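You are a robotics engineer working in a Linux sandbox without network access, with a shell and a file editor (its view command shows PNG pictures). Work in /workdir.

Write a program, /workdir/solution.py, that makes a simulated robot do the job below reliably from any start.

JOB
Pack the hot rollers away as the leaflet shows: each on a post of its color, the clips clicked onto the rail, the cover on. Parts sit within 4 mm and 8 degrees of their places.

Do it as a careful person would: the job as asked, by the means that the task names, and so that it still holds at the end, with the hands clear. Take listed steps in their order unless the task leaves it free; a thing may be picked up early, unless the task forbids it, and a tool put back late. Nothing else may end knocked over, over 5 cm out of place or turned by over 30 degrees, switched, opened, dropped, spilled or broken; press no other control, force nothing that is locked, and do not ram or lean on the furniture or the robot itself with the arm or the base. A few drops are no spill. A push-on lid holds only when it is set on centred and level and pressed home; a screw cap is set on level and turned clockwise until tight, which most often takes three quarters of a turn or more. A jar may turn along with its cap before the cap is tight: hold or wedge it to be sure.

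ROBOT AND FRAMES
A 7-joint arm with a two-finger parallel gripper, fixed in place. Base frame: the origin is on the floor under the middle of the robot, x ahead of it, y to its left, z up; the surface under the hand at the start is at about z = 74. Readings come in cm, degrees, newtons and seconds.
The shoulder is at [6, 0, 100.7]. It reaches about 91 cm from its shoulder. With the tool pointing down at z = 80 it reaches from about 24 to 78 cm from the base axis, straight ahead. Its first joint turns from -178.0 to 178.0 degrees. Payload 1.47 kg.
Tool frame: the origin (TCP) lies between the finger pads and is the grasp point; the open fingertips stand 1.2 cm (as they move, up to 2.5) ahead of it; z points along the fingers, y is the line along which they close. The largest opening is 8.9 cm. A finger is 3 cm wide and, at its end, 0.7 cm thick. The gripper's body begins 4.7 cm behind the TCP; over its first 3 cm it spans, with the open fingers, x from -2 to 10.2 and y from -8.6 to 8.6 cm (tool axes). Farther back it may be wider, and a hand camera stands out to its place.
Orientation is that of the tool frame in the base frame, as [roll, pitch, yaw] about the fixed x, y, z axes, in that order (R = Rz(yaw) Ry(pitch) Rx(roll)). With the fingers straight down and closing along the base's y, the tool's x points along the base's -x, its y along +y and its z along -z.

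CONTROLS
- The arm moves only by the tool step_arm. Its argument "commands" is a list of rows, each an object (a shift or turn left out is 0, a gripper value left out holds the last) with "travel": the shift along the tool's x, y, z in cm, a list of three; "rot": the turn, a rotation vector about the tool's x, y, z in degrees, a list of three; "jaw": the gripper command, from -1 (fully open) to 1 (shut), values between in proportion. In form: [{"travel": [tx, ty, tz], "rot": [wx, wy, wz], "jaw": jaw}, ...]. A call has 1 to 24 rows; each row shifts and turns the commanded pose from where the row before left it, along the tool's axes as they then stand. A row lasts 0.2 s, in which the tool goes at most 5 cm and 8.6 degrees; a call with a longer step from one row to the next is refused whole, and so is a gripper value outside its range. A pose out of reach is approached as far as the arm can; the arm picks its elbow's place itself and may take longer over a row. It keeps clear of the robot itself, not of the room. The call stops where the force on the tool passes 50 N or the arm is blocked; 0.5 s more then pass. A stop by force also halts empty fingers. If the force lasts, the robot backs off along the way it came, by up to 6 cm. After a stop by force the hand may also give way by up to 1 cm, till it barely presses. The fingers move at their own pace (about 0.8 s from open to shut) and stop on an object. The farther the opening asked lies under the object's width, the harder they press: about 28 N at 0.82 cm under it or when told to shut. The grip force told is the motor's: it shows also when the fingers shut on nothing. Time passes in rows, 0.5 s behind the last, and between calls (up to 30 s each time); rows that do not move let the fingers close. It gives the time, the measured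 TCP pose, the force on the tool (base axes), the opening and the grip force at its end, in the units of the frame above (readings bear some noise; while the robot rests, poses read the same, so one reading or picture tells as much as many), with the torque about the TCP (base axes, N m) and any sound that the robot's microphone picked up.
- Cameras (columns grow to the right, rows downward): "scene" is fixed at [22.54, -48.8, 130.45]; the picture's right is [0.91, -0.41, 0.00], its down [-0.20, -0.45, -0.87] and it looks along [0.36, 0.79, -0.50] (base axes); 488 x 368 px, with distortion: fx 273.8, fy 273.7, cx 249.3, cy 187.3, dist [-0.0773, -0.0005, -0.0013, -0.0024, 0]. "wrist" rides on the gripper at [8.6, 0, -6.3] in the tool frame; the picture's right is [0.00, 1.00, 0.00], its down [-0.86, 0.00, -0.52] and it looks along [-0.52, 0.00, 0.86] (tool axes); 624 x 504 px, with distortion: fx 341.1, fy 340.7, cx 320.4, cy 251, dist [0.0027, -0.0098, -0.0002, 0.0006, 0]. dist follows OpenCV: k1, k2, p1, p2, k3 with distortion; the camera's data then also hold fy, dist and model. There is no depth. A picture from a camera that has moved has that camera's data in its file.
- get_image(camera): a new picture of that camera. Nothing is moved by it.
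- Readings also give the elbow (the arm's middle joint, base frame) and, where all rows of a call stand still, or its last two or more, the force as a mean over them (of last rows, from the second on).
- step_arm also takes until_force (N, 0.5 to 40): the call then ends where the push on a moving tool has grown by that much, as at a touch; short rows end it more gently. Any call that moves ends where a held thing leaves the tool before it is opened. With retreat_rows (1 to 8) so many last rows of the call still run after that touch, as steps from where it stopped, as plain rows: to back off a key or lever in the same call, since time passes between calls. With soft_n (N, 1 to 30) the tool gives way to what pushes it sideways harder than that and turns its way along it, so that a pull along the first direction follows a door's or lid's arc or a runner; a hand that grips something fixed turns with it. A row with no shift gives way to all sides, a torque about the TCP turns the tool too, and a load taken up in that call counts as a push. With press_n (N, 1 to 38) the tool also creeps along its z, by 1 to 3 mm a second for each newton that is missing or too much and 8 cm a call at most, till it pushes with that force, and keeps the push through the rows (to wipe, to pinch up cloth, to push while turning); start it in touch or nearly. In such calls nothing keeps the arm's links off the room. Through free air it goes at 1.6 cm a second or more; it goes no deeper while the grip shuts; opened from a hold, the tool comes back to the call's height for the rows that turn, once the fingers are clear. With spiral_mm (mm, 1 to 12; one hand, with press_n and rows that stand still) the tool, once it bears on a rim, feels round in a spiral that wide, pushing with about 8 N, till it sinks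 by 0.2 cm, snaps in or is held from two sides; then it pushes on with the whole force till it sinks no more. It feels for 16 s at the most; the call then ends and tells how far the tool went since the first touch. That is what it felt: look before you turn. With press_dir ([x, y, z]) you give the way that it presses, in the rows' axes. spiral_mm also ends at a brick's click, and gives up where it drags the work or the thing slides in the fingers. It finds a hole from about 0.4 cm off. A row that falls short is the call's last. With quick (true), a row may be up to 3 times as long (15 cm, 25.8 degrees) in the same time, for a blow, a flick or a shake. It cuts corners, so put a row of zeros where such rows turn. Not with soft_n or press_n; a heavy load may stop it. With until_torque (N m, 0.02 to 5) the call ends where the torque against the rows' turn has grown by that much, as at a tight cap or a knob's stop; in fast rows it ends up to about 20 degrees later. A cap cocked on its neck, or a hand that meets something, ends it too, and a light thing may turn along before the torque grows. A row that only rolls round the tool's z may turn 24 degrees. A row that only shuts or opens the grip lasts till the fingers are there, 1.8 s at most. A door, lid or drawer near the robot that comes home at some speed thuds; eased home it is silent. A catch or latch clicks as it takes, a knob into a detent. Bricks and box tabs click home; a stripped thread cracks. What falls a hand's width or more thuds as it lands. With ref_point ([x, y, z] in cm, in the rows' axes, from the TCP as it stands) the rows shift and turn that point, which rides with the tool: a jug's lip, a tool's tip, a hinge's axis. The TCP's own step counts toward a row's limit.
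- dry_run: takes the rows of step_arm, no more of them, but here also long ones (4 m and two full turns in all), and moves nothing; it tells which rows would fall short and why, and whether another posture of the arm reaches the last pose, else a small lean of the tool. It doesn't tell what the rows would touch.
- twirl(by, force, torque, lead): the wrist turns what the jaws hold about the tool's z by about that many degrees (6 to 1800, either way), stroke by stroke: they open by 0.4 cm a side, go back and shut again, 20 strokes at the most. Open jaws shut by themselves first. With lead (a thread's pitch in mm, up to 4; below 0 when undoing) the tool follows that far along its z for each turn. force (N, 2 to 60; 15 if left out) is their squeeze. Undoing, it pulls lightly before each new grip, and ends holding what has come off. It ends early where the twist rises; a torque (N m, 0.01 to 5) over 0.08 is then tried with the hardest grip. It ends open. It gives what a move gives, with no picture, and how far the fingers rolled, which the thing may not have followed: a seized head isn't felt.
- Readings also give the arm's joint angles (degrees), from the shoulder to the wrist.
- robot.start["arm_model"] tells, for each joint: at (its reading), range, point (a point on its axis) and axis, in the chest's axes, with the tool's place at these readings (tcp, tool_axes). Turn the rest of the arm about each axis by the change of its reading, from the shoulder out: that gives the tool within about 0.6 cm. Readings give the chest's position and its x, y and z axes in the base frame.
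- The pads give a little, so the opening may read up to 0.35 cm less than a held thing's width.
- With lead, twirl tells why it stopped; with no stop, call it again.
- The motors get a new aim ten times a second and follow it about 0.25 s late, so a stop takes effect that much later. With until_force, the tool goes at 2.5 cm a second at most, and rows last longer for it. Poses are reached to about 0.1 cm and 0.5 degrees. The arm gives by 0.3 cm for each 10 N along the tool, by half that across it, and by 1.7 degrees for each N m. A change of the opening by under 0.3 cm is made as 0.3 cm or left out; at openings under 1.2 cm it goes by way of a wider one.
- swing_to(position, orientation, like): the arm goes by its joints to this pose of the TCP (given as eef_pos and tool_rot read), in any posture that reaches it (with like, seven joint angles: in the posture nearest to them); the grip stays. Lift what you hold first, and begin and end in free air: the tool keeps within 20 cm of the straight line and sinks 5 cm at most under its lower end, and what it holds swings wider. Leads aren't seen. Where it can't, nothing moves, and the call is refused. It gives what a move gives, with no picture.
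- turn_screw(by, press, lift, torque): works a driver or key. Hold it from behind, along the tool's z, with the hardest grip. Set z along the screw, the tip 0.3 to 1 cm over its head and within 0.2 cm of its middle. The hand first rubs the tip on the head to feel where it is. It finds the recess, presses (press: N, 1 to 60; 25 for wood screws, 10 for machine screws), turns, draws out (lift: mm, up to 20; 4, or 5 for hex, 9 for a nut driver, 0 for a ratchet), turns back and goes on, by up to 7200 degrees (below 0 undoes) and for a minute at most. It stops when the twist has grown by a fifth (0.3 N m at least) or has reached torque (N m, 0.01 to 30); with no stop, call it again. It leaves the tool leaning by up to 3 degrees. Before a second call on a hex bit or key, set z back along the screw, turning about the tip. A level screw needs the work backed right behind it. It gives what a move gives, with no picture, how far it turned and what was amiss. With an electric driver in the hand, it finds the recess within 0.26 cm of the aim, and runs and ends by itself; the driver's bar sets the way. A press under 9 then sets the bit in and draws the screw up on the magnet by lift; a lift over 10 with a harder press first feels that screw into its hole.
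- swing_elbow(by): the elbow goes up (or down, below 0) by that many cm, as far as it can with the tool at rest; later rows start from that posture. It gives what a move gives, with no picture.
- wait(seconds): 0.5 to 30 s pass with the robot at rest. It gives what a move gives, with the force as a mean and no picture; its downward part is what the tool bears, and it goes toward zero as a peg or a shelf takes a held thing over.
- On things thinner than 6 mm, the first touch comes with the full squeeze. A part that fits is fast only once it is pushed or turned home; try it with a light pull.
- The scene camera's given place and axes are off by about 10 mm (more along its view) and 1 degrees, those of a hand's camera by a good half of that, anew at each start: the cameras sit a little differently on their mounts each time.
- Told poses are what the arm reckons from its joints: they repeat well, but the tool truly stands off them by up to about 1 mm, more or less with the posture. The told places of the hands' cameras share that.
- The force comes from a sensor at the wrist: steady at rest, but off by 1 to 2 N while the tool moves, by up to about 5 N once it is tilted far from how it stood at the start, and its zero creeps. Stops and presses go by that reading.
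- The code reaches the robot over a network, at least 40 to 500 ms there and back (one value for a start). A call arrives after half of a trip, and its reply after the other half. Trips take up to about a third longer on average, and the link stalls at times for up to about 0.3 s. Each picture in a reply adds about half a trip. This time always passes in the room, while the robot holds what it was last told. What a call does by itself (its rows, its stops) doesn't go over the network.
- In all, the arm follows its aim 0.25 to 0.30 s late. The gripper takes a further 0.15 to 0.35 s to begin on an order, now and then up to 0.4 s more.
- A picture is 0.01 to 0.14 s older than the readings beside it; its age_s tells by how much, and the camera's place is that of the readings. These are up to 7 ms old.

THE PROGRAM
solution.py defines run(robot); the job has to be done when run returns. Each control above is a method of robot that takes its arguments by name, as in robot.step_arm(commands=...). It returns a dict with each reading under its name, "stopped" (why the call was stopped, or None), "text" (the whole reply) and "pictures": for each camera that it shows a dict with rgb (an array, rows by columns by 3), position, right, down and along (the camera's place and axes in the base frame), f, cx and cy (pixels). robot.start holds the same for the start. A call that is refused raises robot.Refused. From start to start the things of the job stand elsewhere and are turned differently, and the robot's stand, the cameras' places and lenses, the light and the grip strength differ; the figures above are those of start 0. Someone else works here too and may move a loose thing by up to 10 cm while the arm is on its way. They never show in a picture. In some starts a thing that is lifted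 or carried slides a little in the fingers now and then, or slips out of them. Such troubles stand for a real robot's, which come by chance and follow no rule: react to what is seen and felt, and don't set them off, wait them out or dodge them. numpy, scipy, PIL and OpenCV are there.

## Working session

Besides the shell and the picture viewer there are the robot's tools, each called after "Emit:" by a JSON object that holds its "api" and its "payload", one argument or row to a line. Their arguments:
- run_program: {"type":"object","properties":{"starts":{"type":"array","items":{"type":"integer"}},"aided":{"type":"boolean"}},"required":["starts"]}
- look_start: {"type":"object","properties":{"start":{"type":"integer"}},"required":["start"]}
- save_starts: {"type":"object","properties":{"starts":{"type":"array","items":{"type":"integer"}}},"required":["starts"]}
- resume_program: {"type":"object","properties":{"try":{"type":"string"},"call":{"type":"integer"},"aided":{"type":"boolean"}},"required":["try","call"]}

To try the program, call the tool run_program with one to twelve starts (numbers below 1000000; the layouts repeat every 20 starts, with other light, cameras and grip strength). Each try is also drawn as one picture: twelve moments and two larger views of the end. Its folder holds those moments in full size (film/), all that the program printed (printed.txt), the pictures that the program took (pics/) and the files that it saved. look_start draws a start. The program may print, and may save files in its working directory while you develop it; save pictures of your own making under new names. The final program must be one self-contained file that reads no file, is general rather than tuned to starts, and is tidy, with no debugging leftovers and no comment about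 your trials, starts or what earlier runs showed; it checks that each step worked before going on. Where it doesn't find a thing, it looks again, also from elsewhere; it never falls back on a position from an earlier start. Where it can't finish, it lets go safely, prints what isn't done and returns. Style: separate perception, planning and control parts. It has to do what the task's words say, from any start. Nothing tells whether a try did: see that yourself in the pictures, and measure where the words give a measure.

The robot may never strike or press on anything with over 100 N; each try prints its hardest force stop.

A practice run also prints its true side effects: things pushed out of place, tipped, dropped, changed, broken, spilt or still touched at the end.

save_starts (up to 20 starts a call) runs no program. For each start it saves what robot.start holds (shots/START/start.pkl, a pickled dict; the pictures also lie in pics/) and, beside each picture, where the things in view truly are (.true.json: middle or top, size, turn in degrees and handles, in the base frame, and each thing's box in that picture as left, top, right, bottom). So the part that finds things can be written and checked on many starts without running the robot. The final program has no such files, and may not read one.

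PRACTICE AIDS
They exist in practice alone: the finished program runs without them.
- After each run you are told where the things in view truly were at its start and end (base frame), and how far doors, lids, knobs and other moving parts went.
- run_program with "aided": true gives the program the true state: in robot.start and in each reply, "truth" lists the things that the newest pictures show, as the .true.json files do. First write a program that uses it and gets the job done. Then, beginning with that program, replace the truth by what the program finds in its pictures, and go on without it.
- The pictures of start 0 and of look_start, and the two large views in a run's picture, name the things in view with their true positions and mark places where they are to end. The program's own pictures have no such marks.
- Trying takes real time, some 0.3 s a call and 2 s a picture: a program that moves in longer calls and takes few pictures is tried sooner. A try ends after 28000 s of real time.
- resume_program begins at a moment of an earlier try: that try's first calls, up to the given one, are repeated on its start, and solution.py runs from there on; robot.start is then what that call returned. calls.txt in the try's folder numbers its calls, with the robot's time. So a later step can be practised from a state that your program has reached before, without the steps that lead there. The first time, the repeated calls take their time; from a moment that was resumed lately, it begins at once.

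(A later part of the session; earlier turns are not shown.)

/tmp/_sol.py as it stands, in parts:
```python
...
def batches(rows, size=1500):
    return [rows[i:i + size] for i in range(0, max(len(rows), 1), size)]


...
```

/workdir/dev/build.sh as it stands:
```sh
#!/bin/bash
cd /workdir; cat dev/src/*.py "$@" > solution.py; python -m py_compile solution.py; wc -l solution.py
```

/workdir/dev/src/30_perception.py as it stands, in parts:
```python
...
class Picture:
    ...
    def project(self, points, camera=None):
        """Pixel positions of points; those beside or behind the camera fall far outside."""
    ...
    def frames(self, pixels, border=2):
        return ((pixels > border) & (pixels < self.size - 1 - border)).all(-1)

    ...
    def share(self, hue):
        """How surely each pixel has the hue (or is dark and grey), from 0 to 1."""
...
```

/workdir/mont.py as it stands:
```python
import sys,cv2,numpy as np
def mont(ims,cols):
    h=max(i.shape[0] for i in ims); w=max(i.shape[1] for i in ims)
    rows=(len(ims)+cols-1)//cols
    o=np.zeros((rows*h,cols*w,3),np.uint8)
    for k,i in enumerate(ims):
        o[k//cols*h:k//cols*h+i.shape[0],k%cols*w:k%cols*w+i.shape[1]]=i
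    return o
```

```bash
cd /workdir; cat dev/src/30_perception.py
```

```text
# ======================================================================================
# Perception
# ======================================================================================

class Picture:
    """A white-balanced picture with its camera, and the hand if that is in front of it.

    It is `veiled` if it is taken through the clear cover, which weakens all colours.
    """

    def __init__(self, shot, mount=Pose(), hand=(), veiled=False):
        u, _, v = np.linalg.svd(np.column_stack([shot["right"], shot["down"], shot["along"]]))
        self.told = Pose(u @ v, shot["position"])
        self.camera = self.told @ mount
        self.hand, self.veiled = list(hand), veiled
        self.focal = np.array([shot["f"], shot.get("fy", shot["f"])])
        self.middle = np.array([shot["cx"], shot["cy"]])
        self.lens = shot.get("dist", [0.0] * 5)
        rgb = np.asarray(shot["rgb"], np.float32)
        self.size = np.array(rgb.shape[1::-1])
        pixels = rgb[::4, ::4].reshape(-1, 3)
        pixels = pixels[pixels.max(1) < 252]
        palest = pixels[pixels.min(1) >= np.percentile(pixels.min(1), 75)]
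        self.rgb = rgb / np.median(palest, axis=0)
        self._shades, self._shares = {}, {}

    def project(self, points, camera=None):
        """Pixel positions of points; those beside or behind the camera fall far outside."""
        x, y, z = np.moveaxis((camera or self.camera).local(points), -1, 0)
        ahead = z > 0.6 * np.hypot(x, y)
        x, y = (np.where(ahead, c / np.where(ahead, z, 1), 1.5) for c in (x, y))
        k1, k2, p1, p2, k3 = self.lens
        r = x * x + y * y
        gain = 1 + r * (k1 + r * (k2 + r * k3))
        return self.middle + self.focal * np.stack(
            [x * gain + 2 * p1 * x * y + p2 * (r + 2 * x * x),
             y * gain + p1 * (r + 2 * y * y) + 2 * p2 * x * y], -1)

    def frames(self, pixels, border=2):
        return ((pixels > border) & (pixels < self.size - 1 - border)).all(-1)

    def shows(self, points, screens=()):
        """Whether each point is in the frame with nothing in front of it."""
        shown = self.frames(self.project(points))
        shown[shown] = ~hidden_by([*self.hand, *screens], self.camera.p, points[shown])
        return shown

    def shade(self, hue):
        """An image, linear in the colours, that rises toward the hue (or toward the dark)."""
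        if hue not in self._shades:
            weights = [-1 / 3] * 3 if hue is None else [hue[0], -hue[0] - hue[1], hue[1]]
            self._shades[hue] = cv2.GaussianBlur(self.rgb @ np.float32(weights), (0, 0), 0.7)
        return self._shades[hue]

    def share(self, hue):
        """How surely each pixel has the hue (or is dark and grey), from 0 to 1."""
        if hue not in self._shares:
            red, green, blue = cv2.split(cv2.GaussianBlur(self.rgb, (0, 0), 1.0))
            light = np.maximum(np.maximum(red, green), blue)
            a, b = (red - green) / (light + 0.1), (blue - green) / (light + 0.1)
            if hue is None:
                around = cv2.morphologyEx(cv2.blur(light, (9, 9)), cv2.MORPH_CLOSE, np.ones((75, 75)))
                share = np.minimum((0.8 - light / (around + 0.02)) / 0.22, (0.27 - np.hypot(a, b)) / 0.08)
            else:
                share = (a * hue[0] + b * hue[1] - 1.5 * np.abs(a * hue[1] - b * hue[0]) - 0.05) / 0.1
            self._shares[hue] = np.clip(share, 0, 1)
        return self._shares[hue]

    def edge_scale(self, hue, pixels):
        """The step in shade, over two pixels, that counts as a clear edge at these places."""
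        if hue is None:
            return 0.015 - 0.16 * sample(self.shade(None), pixels)
        return np.full(pixels.shape[:-1], 0.018 if self.veiled else 0.06)


def sample(image, pixels):
    return ndimage.map_coordinates(image, [pixels[..., 1], pixels[..., 0]], order=1, mode="nearest")


def match_edges(picture, hue, solid, pose, screens, reach):
    """Looks across each visible edge of the solid, up to `reach` pixels, for its trace.

    Gives the edge points, the pixels per cm by which a shift of each moves it across its edge,
    the pixels by which it should move, and how clear the trace is (0 to 1).
    """
    camera = picture.camera
    index, outline, across = solid.edges_seen(pose.local(camera.p), inner=hue is None)
    points = pose(solid.edge_point[index])
    shown = picture.shows(points + 0.15 * unit(camera.p - points), screens)
    points, outline, across = points[shown], outline[shown, None], across[shown] @ pose.R.T
    pixels = picture.project(points)
    slopes = np.stack([picture.project(points + 0.01 * axis) - pixels for axis in (X, Y, Z)], -1) / 0.01
    along = unit((slopes @ (solid.edge_tangent[index[shown]] @ pose.R.T)[:, :, None])[:, :, 0])
    normal = along[:, ::-1] * [1, -1]
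    pull = (normal[:, :, None] * slopes).sum(1)
    outward = np.sign((pull * across).sum(1, keepdims=True))
    normal, pull = normal * outward, pull * outward

    offsets = np.arange(-reach - 1, reach + 1.1, 0.5)
    line = pixels[:, None] + offsets[:, None] * normal[:, None]
    shade = picture.shade(hue)
    profile = sample(shade, line)
    step, line, offsets = profile[:, :-4] - profile[:, 4:], line[:, 2:-2], offsets[2:-2]
    if hue is None:
        step = np.where(outline, np.maximum(step, -0.4 * step), np.abs(step))
    step = step - 0.5 * np.abs(sample(shade, line + along[:, None]) - sample(shade, line - along[:, None]))
    clear = step / picture.edge_scale(hue, line)
    best = (np.minimum(clear, 1 + 0.2 * clear) * np.exp(-0.4 * (offsets / reach) ** 2)).argmax(1)[:, None]
    peak = np.take_along_axis(step, best, 1)
    weight = np.clip(step - 0.6 * peak, 0, None) * (np.abs(offsets - offsets[best]) < 1.6) + 1e-12
    strength = np.clip(np.take_along_axis(clear, best, 1)[:, 0], 0, 1)
    return points, pull, weight @ offsets / weight.sum(1), strength


@dataclass
class Fit:
    pose: Pose
    score: float  # share of the visible edges that have a trace where they should
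    count: int    # visible edge samples


def match_marks(picture, marks, pose, screens, reach):
    """`match_edges` for several marks, given as (hue, solid) pairs."""
    found = [match_edges(picture, hue, solid, pose, screens, reach) for hue, solid in marks]
    return [np.concatenate(column) for column in zip(*found)]


def fit_edges(marks, pose, pictures, screens, spread, axes=np.eye(3), pivot=(0, 0, 0), reaches=(5, 3, 2, 2),
              riders=()):
    """Moves a pose till the edges of its marks lie on their traces.

    `spread` is how far the given pose may be off, along the axes and about them at the pivot.
    `riders` are screens that move with the pose, and are given in its frame.
    As the camera's place is a little uncertain too, each of several pictures may shift by a hair.
    Light and blur swell or shrink a coloured outline, so its size is given some freedom.
    """
    hair = 0.02 if len(pictures) > 1 else 1e-4
    swell = 1e-4 if marks[0][0] is None else 1.5
    stiffness = np.diag((1.5 / np.array([*spread[:3], *np.radians(spread[3:]),
                                         *[hair] * 2 * len(pictures), swell])) ** 2)
    moved = np.zeros(len(stiffness))

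    def equations(reach):
        rows = []
        for i, picture in enumerate(pictures):
            own, across = slice(6 + 2 * i, 8 + 2 * i), picture.camera.R[:, :2]
            points, pull, offset, strength = match_marks(
                picture, marks, pose.shifted(across @ moved[own]),
                [*screens, *((solid, pose @ offset) for solid, offset in riders)], reach)
            J = np.zeros((len(points), len(moved)))
            J[:, -1] = 1
            J[:, :3], J[:, own] = pull @ axes, pull @ across
            J[:, 3:6] = np.cross(points - pose(pivot), pull) @ axes
            rows.append((J, offset - moved[-1], strength))
        return (np.concatenate(column) for column in zip(*rows))

    for reach in reaches:
        J, offset, strength = equations(reach)
        step = np.zeros(len(moved))
        for scale in (reach, 0.5 * reach, 0.3 * reach):
            weighted = J.T * strength / (1 + ((offset - J @ step) / scale) ** 2)
            step = np.linalg.solve(weighted @ J + stiffness, weighted @ offset - stiffness @ moved)
        moved += step
        R = cv2.Rodrigues(axes @ step[3:6])[0] @ pose.R
        pose = Pose(R, pose(pivot) + axes @ step[:3] - R @ pivot)
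    _, offset, strength = equations(2)
    return Fit(pose, (strength / (1 + (offset / 1.3) ** 4)).sum() / max(len(offset), 1), len(offset))


# ---- the heater and the camera's mount ----

DISC_MARKS = [(kind.hue, discs) for kind, discs in DISCS]


def spot_heater(picture, height=DECK):
    """The heater's rough pose from its pattern of colours at a height, with a score up to 1."""
    cell, pad = 0.4, 32
    xs, ys = np.arange(-45, 95, cell), np.arange(-85, 95, cell)
    pixels = picture.project(grid(xs, ys, [BOARD_HEIGHT + height])).reshape(len(xs), len(ys), 2)
    framed = picture.frames(pixels)

    def plan(image, blur):
        return np.pad(cv2.GaussianBlur(sample(image, pixels) * framed, (0, 0), blur), pad)

    plans = {kind: np.minimum(plan(picture.share(kind.hue), 2.0) / 0.5, 1) for kind in ROLLERS}
    coloured = plan(np.max([picture.share(kind.hue) for kind in ROLLERS], axis=0), 1.5)
    blanks = [(3, 4.9), (4.6, 2), (0, -3.6), (-5.3, -3.6), (5, -3.6), (-10.3, 1.6), (10.6, 2.2), (3, 8)]
    probes = [(plans[kind], place) for kind in ROLLERS for place in POSTS[kind.name]]
    probes += [(-0.5 * coloured, place) for place in blanks]
    best = (-np.inf, None)
    for yaw in range(0, 360, 5):
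        total = 0
        for image, place in probes:
            i, j = pad + np.round(turn(Z, yaw)[:2, :2] @ place / cell).astype(int)
            total = total + image[i:i + len(xs), j:j + len(ys)]
        i, j = np.unravel_index(total.argmax(), total.shape)
        if total[i, j] / 7 > best[0]:
            best = (total[i, j] / 7, Pose(turn(Z, yaw), (xs[i], ys[j], BOARD_HEIGHT)))
    return best


def fit_heater(scene, pictures, start=None, reaches=(6, 3, 2)):
    """The heater's place on the board, from the edges of its discs."""
    riders = [(HEATER, Pose()), *((kind.mark, pose) for (kind, _), pose in scene.packed.items())]
    spread = (0.5, 0.5, 0.1 if len(pictures) > 1 else 0.03, 0.01, 0.01, 2)
    return fit_edges(DISC_MARKS, start or scene.heater, pictures, [], spread, reaches=reaches, riders=riders)


def heater_found(fit):
    return fit.count >= 40 and fit.score > 0.55


def refind_heater(scene, pictures):
    """The best fit of a heater that has been moved, bare or with rollers on it."""
    spotted = [spot_heater(picture, height) for picture in pictures for height in (DECK, DECK + 3.1, DECK + 6.2)]
    guesses = [guess for score, guess in sorted(spotted, key=lambda found: -found[0])[:4]]
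    fits = [fit_heater(scene, pictures[:1], Pose(guess.R, (*guess.p[:2], scene.bench.p[2])).shifted(shift),
                       reaches=(12, 8, 5)) for guess in guesses for shift in [0 * Z, *ring(0.9, 4)]]
    fits = [fit_heater(scene, pictures, fit.pose) for fit in sorted(fits, key=lambda fit: -fit.score)[:4]]
    return max(fits, key=lambda fit: (heater_found(fit), fit.score))


def calibrate(pictures):
    """The hand camera's true place on its mount, and the heater's pose, from several views."""
    views = []
    for picture in pictures:
        fit = Fit(spot_heater(picture)[1], 0, 0)
        for reaches in ((14, 10, 8), (8, 6, 4), (4, 3, 2)):
            fit = fit_edges(DISC_MARKS, fit.pose, [picture], [], (1, 1, 1, 2, 2, 4), reaches=reaches,
                            riders=[(HEATER, Pose())])
        if fit.score > 0.7 and fit.count > 100:
            views.append((picture, fit.pose))
    if len(views) < 4:
        return None
    first = views[0][1]

    def unpack(x):
        return (Pose(cv2.Rodrigues(np.radians(x[3:6]))[0], x[:3]),
                Pose(turn(Z, x[9]) @ axes_from(Z, first.R[:, 0]), first.p + x[6:9]))

    def misfit(x):
        mount, heater = unpack(x)
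        return np.concatenate([0.1 * x[:6], *(
            (picture.project(heater(DISC_CENTRES), picture.told @ mount)
             - picture.project(pose(DISC_CENTRES))).ravel() for picture, pose in views)])

    solution = least_squares(misfit, np.zeros(10), loss="soft_l1", f_scale=0.5)
    return unpack(solution.x) if np.percentile(np.abs(solution.fun), 80) < 1.0 else None


def refine_mount(pictures, mount, heater):
    """A finer mount and heater pose, from all pictures that show some of the bare discs."""
    stiffness = np.diag([4.0] * 6 + [0, 0, 2500.0, 0])
    view_stiffness = np.diag(1 / np.array([0.04] * 3 + [0.06] * 3) ** 2)
    for reach in (4, 3, 2, 2):
        H = stiffness + 1e-3 * np.eye(10)
        g = -stiffness @ [*mount.p, *Pose().rotation_to(mount), 0, 0, heater.p[2] - BOARD_HEIGHT, 0]
        for picture in pictures:
            camera = picture.camera = picture.told @ mount
            points, pull, offset, strength = match_marks(picture, DISC_MARKS, heater, [(HEATER, heater)], reach)
            if len(points) < 40 or strength.mean() < 0.7:
                continue
            J = np.hstack([-pull @ camera.R, -np.radians(np.cross(points - camera.p, pull)) @ camera.R,
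                           pull, np.radians(np.cross(points - heater.p, pull))[:, 2:]])
            weighted = 4 * J.T * strength / (1 + (1.5 * offset / reach) ** 2)
            A, b = weighted @ J, weighted @ offset
            own_error = A[:, :6] @ np.linalg.inv(A[:6, :6] + view_stiffness)
            H, g = H + A - own_error @ A[:6], g + b - own_error @ b[:6]
        x = np.linalg.solve(H, g)
        mount = mount @ Pose(cv2.Rodrigues(np.radians(x[3:6]))[0], x[:3])
        heater = Pose(turn(Z, x[9]) @ heater.R, heater.p + x[6:9])
    for picture in pictures:
        picture.camera = picture.told @ mount
    return mount, heater


# ---- parts ----

SKETCH_VIEWS = np.vstack([dome(200), -dome(200)])
BINS = 16


def sketches_of(kind, count=56):
    """For each direction of view: points of the visible edges, their normals and outline flags."""
    if kind.sketches is None:
        rows = []
        for direction in SKETCH_VIEWS:
            index, outline, across = kind.mark.edges_seen(25 * direction, inner=kind.hue is None)
            pick = np.linspace(0, len(index) - 1, count).astype(int)
            rows.append((kind.mark.edge_point[index[pick]], across[pick], outline[pick]))
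        kind.sketches = tuple(map(np.array, zip(*rows)))
    return kind.sketches


def sketch_scores(kind, centre, shifts, picture):
    """How well each attitude of the kind, at each shift from the centre, fits the picture."""
    per_cm, half = 8.0, 48
    ray = centre - picture.camera.p
    plane = axes_from(ray, picture.camera.R[:, 0])
    ticks = (np.arange(2 * half) - half) / per_cm
    pixels = picture.project(centre + grid(ticks, ticks) @ plane[:, :2].T).reshape(2 * half, -1, 2)
    zoom = picture.focal[0] / np.linalg.norm(ray) / per_cm
    shade = sample(cv2.GaussianBlur(picture.shade(kind.hue), (0, 0), 0.3 * zoom), pixels)
    slope = -2 * np.array(np.gradient(shade)) / picture.edge_scale(kind.hue, pixels)
    maps = []
    for x, y, _ in ring(1, BINS):
        response = x * slope[0] + y * slope[1] - np.abs(x * slope[1] - y * slope[0])
        maps.append(cv2.blur(cv2.dilate(np.float32(np.clip(response / 1.3, 0, 1)), np.ones((2, 2))), (2, 2),
                             anchor=(0, 0)))
    maps = np.array(maps)
    reverse = np.roll(maps, BINS // 2, axis=0)
    maps = np.concatenate([0.7 * np.maximum(maps, reverse),
                           np.maximum(maps, 0.4 * reverse * (kind.hue is None))])

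    view = ((-unit(ray) @ kind.attitudes) @ SKETCH_VIEWS.T).argmax(1)
    points, normals, outline = (part[view] for part in sketches_of(kind))
    to_plane = kind.attitudes.transpose(0, 2, 1) @ plane
    points, normals = points @ to_plane, normals @ to_plane
    cells = half + per_cm * points[..., :2] / (1 + points[..., 2:] / np.linalg.norm(ray))
    layer = np.round(np.arctan2(normals[..., 1], normals[..., 0]) / (2 * np.pi) * BINS) % BINS + BINS * outline
    flat = ((layer * 2 * half + np.round(cells[..., 0])) * 2 * half + np.round(cells[..., 1])).astype(np.int32)
    moves, back = np.unique(np.round(per_cm * shifts @ plane[:, :2]) @ [2 * half, 1], return_inverse=True)
    scores = [np.take(maps, flat + int(move), mode="clip").mean(1) for move in moves]
    return np.array(scores)[back]


def good_views(kind, pose, pictures, screens, most=4):
    """The nearest pictures that show most of a part."""
    points = pose(kind.mark.filling(0.9)) + 0.2 * Z
    shown = [(picture.shows(points, screens).mean(), picture) for picture in pictures]
    ranked = sorted((np.linalg.norm(picture.camera.p - pose.p) / share, i)
                    for i, (share, picture) in enumerate(shown) if share > 0.55)
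    return [pictures[i] for _, i in ranked[:most]]


def fit_part(kind, pose, pictures, screens, reaches=(5, 3, 2, 2)):
    lean = 0.5 if kind is COVER else 15
    return fit_edges([(kind.hue, kind.mark)], pose, pictures, screens, (1, 1, 1, lean, lean, 15),
                     reaches=reaches)


def squared(kind, pose):
    """Of the poses that a round part has at once, the one with its x axis steepest."""
    if kind not in ROLLERS:
        return pose
    axis = pose.R[:, 2] * (1 if pose.R[2, 2] >= 0 else -1)
    return Pose(axes_from(axis, X if axis[2] > 0.99 else Z), pose.p)


def locate(kind, rough, pictures, screens):
    """Searches near a rough pose, over all attitudes, for a part of the kind."""
    pictures = good_views(kind, rough, pictures, screens)
    if len(pictures) < 2:
        return None
    ticks = np.linspace(-0.9, 0.9, 9)
    shifts = grid(ticks, ticks, ticks)
    shifts = shifts[np.linalg.norm(shifts, axis=1) < 1]
    scores = sum(sketch_scores(kind, rough.p, shifts, picture) for picture in pictures)
    fits, tried = [], []
    for number in np.argsort(-scores.max(0))[:60]:
        pose = Pose(kind.attitudes[number], rough.p + shifts[scores[:, number].argmax()])
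        if all(attitude_gap(kind, pose, other) > 25 for other in tried):
            tried.append(pose)
            fits.append(fit_part(kind, pose, pictures, screens, reaches=(4, 3, 2)))
        if len(fits) == (6 if kind is CLIP else 2):
            break
    fit = fit_part(kind, max(fits, key=lambda fit: fit.score).pose, pictures, screens, reaches=(3, 2, 2))
    fit.pose = squared(kind, fit.pose)
    return fit


def attitude_gap(kind, one, other):
    """The angle between two poses of a part, leaving out turns that do not change it."""
    if kind in ROLLERS:
        between = angle(one.R[:, 2], other.R[:, 2])
        return min(between, 180 - between)
    return min(one.gap_to(other @ Pose(twin))[1] for twin in kind.twins)


def convincing(kind, fit):
    return fit is not None and fit.count >= 25 and fit.score > (0.55 if kind is CLIP else 0.6)


def track(scene, thing, pictures):
    """Corrects the pose of a known thing. False if the pictures show that it has gone."""
    screens = scene.screens(without=thing)
    pictures = good_views(thing.kind, thing.pose, pictures, screens)
    if len(pictures) < 2:
        return True
    fit = fit_part(thing.kind, thing.pose, pictures, screens)
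    if convincing(thing.kind, fit):
        thing.pose = scene.on_floor(thing.kind, squared(thing.kind, fit.pose))
    return convincing(thing.kind, fit)


class Volume:
    """A block of cells over the bench, and the colours that pictures show at each of them."""

    CELL = 0.5
    PAD = 9

    def __init__(self, scene, pictures, low, high):
        self.scene, self.pictures = scene, pictures
        ticks = [np.arange(a, b, self.CELL) for a, b in zip((*low, -0.65), (*high, 14))]
        self.shape = tuple(map(len, ticks))
        self.points = scene.bench(grid(*ticks))
        self.votes = {kind.hue: np.zeros(len(self.points), np.float32) for kind in LEAFLET_ORDER}
        for picture in pictures:
            pixels = picture.project(self.points)
            framed = np.flatnonzero(picture.frames(pixels))
            column, row = np.round(pixels[framed]).astype(int).T
            for hue, total in self.votes.items():
                total[framed] += picture.share(hue)[row, column]

    def add_parts(self, kind):
        """Adds to the scene the parts of a kind that account for the cells of its colour."""
        scene = self.scene
        cells = np.flatnonzero(self.votes[kind.hue] > 1.2)
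        cells = cells[distance_to([(FLOOR, scene.bench), *scene.screens()], self.points[cells], 0.5) > 0.15]
        points = self.points[cells]
        shares = np.array([sample(picture.share(kind.hue), picture.project(points)) for picture in self.pictures])
        telling = np.array([picture.shows(points, scene.screens()) for picture in self.pictures])
        known = [(other.mark, pose) for other, pose in scene.parts() if other.hue == kind.hue]
        floor, _, *others = scene.solids()
        if kind is COVER:
            allowed = points[:, 2] - scene.bench.p[2] > 7.2
        else:
            allowed = distance_to([floor, *others], points, 5) < kind.body.high[2] + 0.5
        for _ in range(len(kind.seats) + 8):
            for row, picture in zip(telling, self.pictures):
                row[row] = ~hidden_by(known, picture.camera.p, 3 * points[row] - 2 * picture.camera.p)
            filled = ((shares * telling).sum(0) / np.maximum(telling.sum(0) + 0.2, 2.3)) ** 2
            rough = self._fullest(kind, cells, filled, allowed & (filled > 0.2))
            if rough is None:
                return
            fit = locate(kind, rough, self.pictures, scene.screens())
            if convincing(kind, fit) and scene.has_room_for(kind, fit.pose):
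                scene.loose.append(Thing(kind, scene.on_floor(kind, fit.pose)))
                known = [(kind.mark, fit.pose)]
            else:
                known = []
            allowed &= np.linalg.norm(points - (known[0][1] if known else rough).p, axis=1) > 1.8

    def _fullest(self, kind, cells, filled, allowed):
        """The pose, about one of the allowed cells, in which a part would take in the most colour."""
        if not allowed.any():
            return None
        padded = np.array(self.shape) + 2 * self.PAD
        strides = np.array([padded[1] * padded[2], padded[2], 1])
        places = (np.transpose(np.unravel_index(cells, self.shape)) + self.PAD) @ strides
        volume = np.zeros(padded.prod(), np.float32)
        volume[places] = filled
        attitudes = np.array([np.eye(3), *kind.attitudes[::-(len(kind.attitudes) // 40 + 1)]])
        inside = kind.mark.filling(0.8) @ (self.scene.bench.R.T @ attitudes).transpose(0, 2, 1)
        fullness = np.array([volume[places[allowed, None] + offsets].mean(1)
                             for offsets in np.round(inside / self.CELL).astype(int) @ strides])
        if kind is CLIP:  # a dark patch that is much larger than a clip is something else
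            around = np.round(np.array(ring(3, 12)) / self.CELL).astype(int) @ strides
            fullness -= 0.8 * np.median(volume[places[allowed, None] + around], axis=1)
        attitude, cell = np.unravel_index(fullness.argmax(), fullness.shape)
        if fullness.max() > (0.22 if kind is CLIP else 0.3):
            return Pose(attitudes[attitude], self.points[cells[allowed][cell]])


def scan(scene, pictures, low, high):
    """Brings the loose things in a rectangle of the bench up to date with the pictures."""
    for thing in list(scene.loose):
        place = scene.bench.local(thing.pose.p)[:2]
        if (place > low).all() and (place < high).all() and not track(scene, thing, pictures):
            scene.loose.remove(thing)
    volume = Volume(scene, pictures, low, high)
    for kind in (COVER, *ROLLERS, CLIP):
        if scene.free_seats(kind):
            volume.add_parts(kind)


def fit_held(kind, hold, tool, picture):
    """Where a part sits in the hand: the pads leave it free only to slide and turn between them.

    One view of a plain outline cannot tell all of that apart, so a roller is taken to slide along
    its axis and the cover along its handle, and to sit as before unless it has clearly moved.
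    """
    axes = tool.R @ axes_from(hold.R[:, 2] * [1, 0, 1] + 1e-6 * Z, np.cross(Y, hold.R[:, 2]) + 1e-6 * X)
    pivot = (0, 0, 2.9 if kind in ROLLERS else 0)
    spread = {CLIP: (0.3, 0.06, 0.3, 1, 8, 1), COVER: (0.05, 0.02, 0.006, 0.05, 0.05, 0.05)}.get(
        kind, (0.012, 0.06, 0.3, 1, 8, 1))

    def attempt(start):
        fit = fit_edges([(kind.hue, kind.mark)], tool @ start, [picture], [], spread, axes, pivot,
                        (8, 5, 3, 2, 2))
        return replace(fit, pose=tool.inverse() @ fit.pose)

    fit = attempt(hold)
    if fit.score < 0.55:
        starts = [Pose(turn(Y, lean), (x, 0, z)) @ hold
                  for x, z, lean in grid((-0.4, 0, 0.4), (-0.4, 0, 0.5, 1.0), (-12, 0, 12))]
        best = max(map(attempt, starts), key=lambda fit: fit.score - 0.05 * hold.gap_to(fit.pose)[0])
        fit = best if best.score > fit.score + 0.12 else fit
    distance, degrees = hold.gap_to(fit.pose)
    return replace(fit, pose=hold) if kind in ROLLERS and distance < 0.17 and degrees < 2 else fit


def is_seated(scene, kind, seat, pictures):
    """Whether the pictures show a packed part in its seat, and a cover down inside its rim."""
    pose = scene.heater @ scene.packed[kind, seat]
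    screens = [(solid, other) for solid, other in scene.screens() if np.linalg.norm(other.p - pose.p) > 0.01]
    fit = fit_edges([(kind.hue, kind.mark)], pose, pictures, screens, (0.15, 0.15, 0.15, 2, 2, 2))
    if kind is COVER and fit_heater(scene, pictures).pose.local(fit.pose.p)[2] > kind.seats[seat].p[2] + 0.05:
        return False
    return (fit.count >= 25 and fit.score > 0.5 and np.linalg.norm(fit.pose.p - pose.p) < 0.33
            and attitude_gap(kind, fit.pose, pose) < 6.5)
```

```bash
cd /workdir; cat dev/lib.py; cat dev/t_scan.py; cat dev/src/00*.py 2>/dev/null | head -40; ls dev/src
```

```text
import glob,pickle,time,sys,os,json
sys.path.insert(0,'/workdir')
from mont import mont
_src=''.join(open(f).read() for f in sorted(glob.glob('/workdir/dev/src/*.py')))
open('/tmp/_sol.py','w').write(_src)
exec(compile(_src,'/tmp/_sol.py','exec'))
np.set_printoptions(suppress=True,precision=2,linewidth=160)
def draw(pic,items,centre=None,half=60,zoom=4,gam=.7):
    im=(255*np.clip(pic.rgb/1.15,0,1)**gam).astype(np.uint8)[...,::-1]
    o=np.zeros(2)
    if centre is not None:
        o=np.round(pic.project(centre))-half; im=cv2.warpAffine(im,np.float32([[1,0,-o[0]],[0,1,-o[1]]]),(2*half,2*half))
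    im=cv2.resize(im,None,fx=zoom,fy=zoom,interpolation=cv2.INTER_CUBIC)
    for solid,pose,inner in items:
        i,ol,_=solid.edges_seen(pose.local(pic.camera.p),inner); p=pose(solid.edge_point[i]); ok=pic.shows(p+.15*unit(pic.camera.p-p))
        for u,l in zip(pic.project(p)[ok],ol[ok]):
            u=np.round((u-o+.5)*zoom-.5).astype(int); cv2.circle(im,(int(u[0]),int(u[1])),1 if zoom>1 else 0,(0,255,0) if l else (0,255,255),-1)
    return im
KINDS={k.name:k for k in LEAFLET_ORDER}
NAMES = {'purple roller': 'large purple roller', 'teal roller': 'medium teal roller', 'pink roller': 'small pink roller', 'clip': 'claw clip', 'cover': 'clear cover'}
class Snap:
    def __init__(s,run,name):
        s.dir='/workdir/runs/%s/d/'%run
        d=s.d=pickle.load(open(glob.glob(s.dir+name+'*')[0],'rb'))
        s.mount=Pose(*d['mount']); s.tool=Pose(*d['tool']); s.joints=d['joints']; s.opening=d['opening']
        s.truth=[]; s.pics=[s.pic(n,st) for n,st in d['pics']]
        if 'bench' in d:
            sc=s.scene=Scene(Pose(*d['bench'])); sc.heater=Pose(*d['heater']); sc.surveyed=True
            sc.loose=[Thing(KINDS[k],Pose(*p)) for k,p in d['loose']]
            sc.packed={(KINDS[k],n):Pose(*p) for k,n,p in d['packed']}
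        s.start=pickle.load(open(s.dir+'start.pkl','rb'))
    def pic(s,n,st=None):
        sh,tr=pickle.load(open(s.dir+'p%03d.pkl'%n,'rb')); sh['rgb']=cv2.imdecode(sh['rgb'],1)
        hand=[]
        if st:
            hand=[(Hand.at(st[1]).front,Pose(*st[0]))]
        p=Picture(sh,s.mount,hand); p.n=n; p.truth=tr or []; p.state=st; p.raw=sh['rgb']
        for t in p.truth:
            if not any(t['name']==u['name'] and np.allclose(t['centre'],u['centre'],atol=.3) for u in s.truth): s.truth.append(t)
        return p
    def planner(s): return Planner(Kinematics(s.start),s.scene)
def desc(kind,pose,truth):
    p = pose((0, 0, -3.65)) if kind is COVER else pose.p
    s = '%s %s tilt%.0f' % (kind.name[:6], p, angle(pose.R[:, 2], Z))
    c = [t for t in truth if t['name'] == NAMES[kind.name]]
    if c:
        t = min(c, key=lambda t: np.linalg.norm(p - t['centre'])); s += ' err%s T%s' % (p - t['centre'], t['tilt'])
    return s
exec(open('/workdir/dev/lib.py').read())
V='-v' in sys.argv; args=[a for a in sys.argv[1:] if a!='-v']
_loc=locate
def locate(k,rough,*a,**kw):
    f=_loc(k,rough,*a,**kw)
    if V or (f and not convincing(k,f) and f.score>.45): print('      rough',desc(k,rough,s.truth),'->',f and (round(f.score,2),f.count,desc(k,f.pose,s.truth)))
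    if f: SC[tuple(f.pose.p[:2])]=f.score
    return f
for a in args:
    run,r=a.split(':'); s=Snap(run,r); SC={}
    if r=='r002':
        c=Snap(run,'r001'); m,h=refine_mount(c.pics+s.pics,s.mount,s.scene.bench); s.scene=Scene(h); print(m.p,Pose().rotation_to(m),h.p)
    t=time.time(); scan(s.scene,s.pics,s.d['low'],s.d['high'])
    print(a,'%.1fs'%(time.time()-t),[sum(t.kind is k for t in s.scene.loose) for k in LEAFLET_ORDER])
    if not V: print('   ',[float(round(SC.get(tuple(t.pose.p[:2]),0),2)) for t in s.scene.loose]); print('    ',' '.join(desc(t.kind,t.pose,s.truth).split('err')[1] for t in s.scene.loose))
    for t in s.scene.loose*V: print('   ',round(SC.get(tuple(t.pose.p[:2]),0),2),desc(t.kind,t.pose,s.truth))
10_base.py
20_product.py
30_perception.py
41_kin.py
42_plan.py
50_control.py
60_job.py
```

```bash
cd /workdir; python3 - <<'E'
p='dev/src/30_perception.py'; s=open(p).read()
s=s.replace("""            pixels = picture.project(self.points)
            framed = np.flatnonzero(picture.frames(pixels))
            column, row = np.round(pixels[framed]).astype(int).T
            for hue, total in self.votes.items():
                total[framed] += picture.share(hue)[row, column]
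""","""            for cells in batches(np.arange(len(self.points)), 50000):
                pixels = picture.project(self.points[cells])
                framed = picture.frames(pixels)
                column, row = np.round(pixels[framed]).astype(int).T
                for hue, total in self.votes.items():
                    total[cells[framed]] += picture.share(hue)[row, column]
""")
open(p,'w').write(s)
E
python3 dev/t_mem.py; dev/build.sh dev/dbg.py
```

```text
imports (90, 90)
model (103, 109)
pics 11 5 (186, 186)
volume (291, 291)
cover (293, 293)
purple roller (297, 297)
teal roller (303, 303)
pink roller (312, 311)
clip (347, 347)
(329, 347)
1938 solution.py
```

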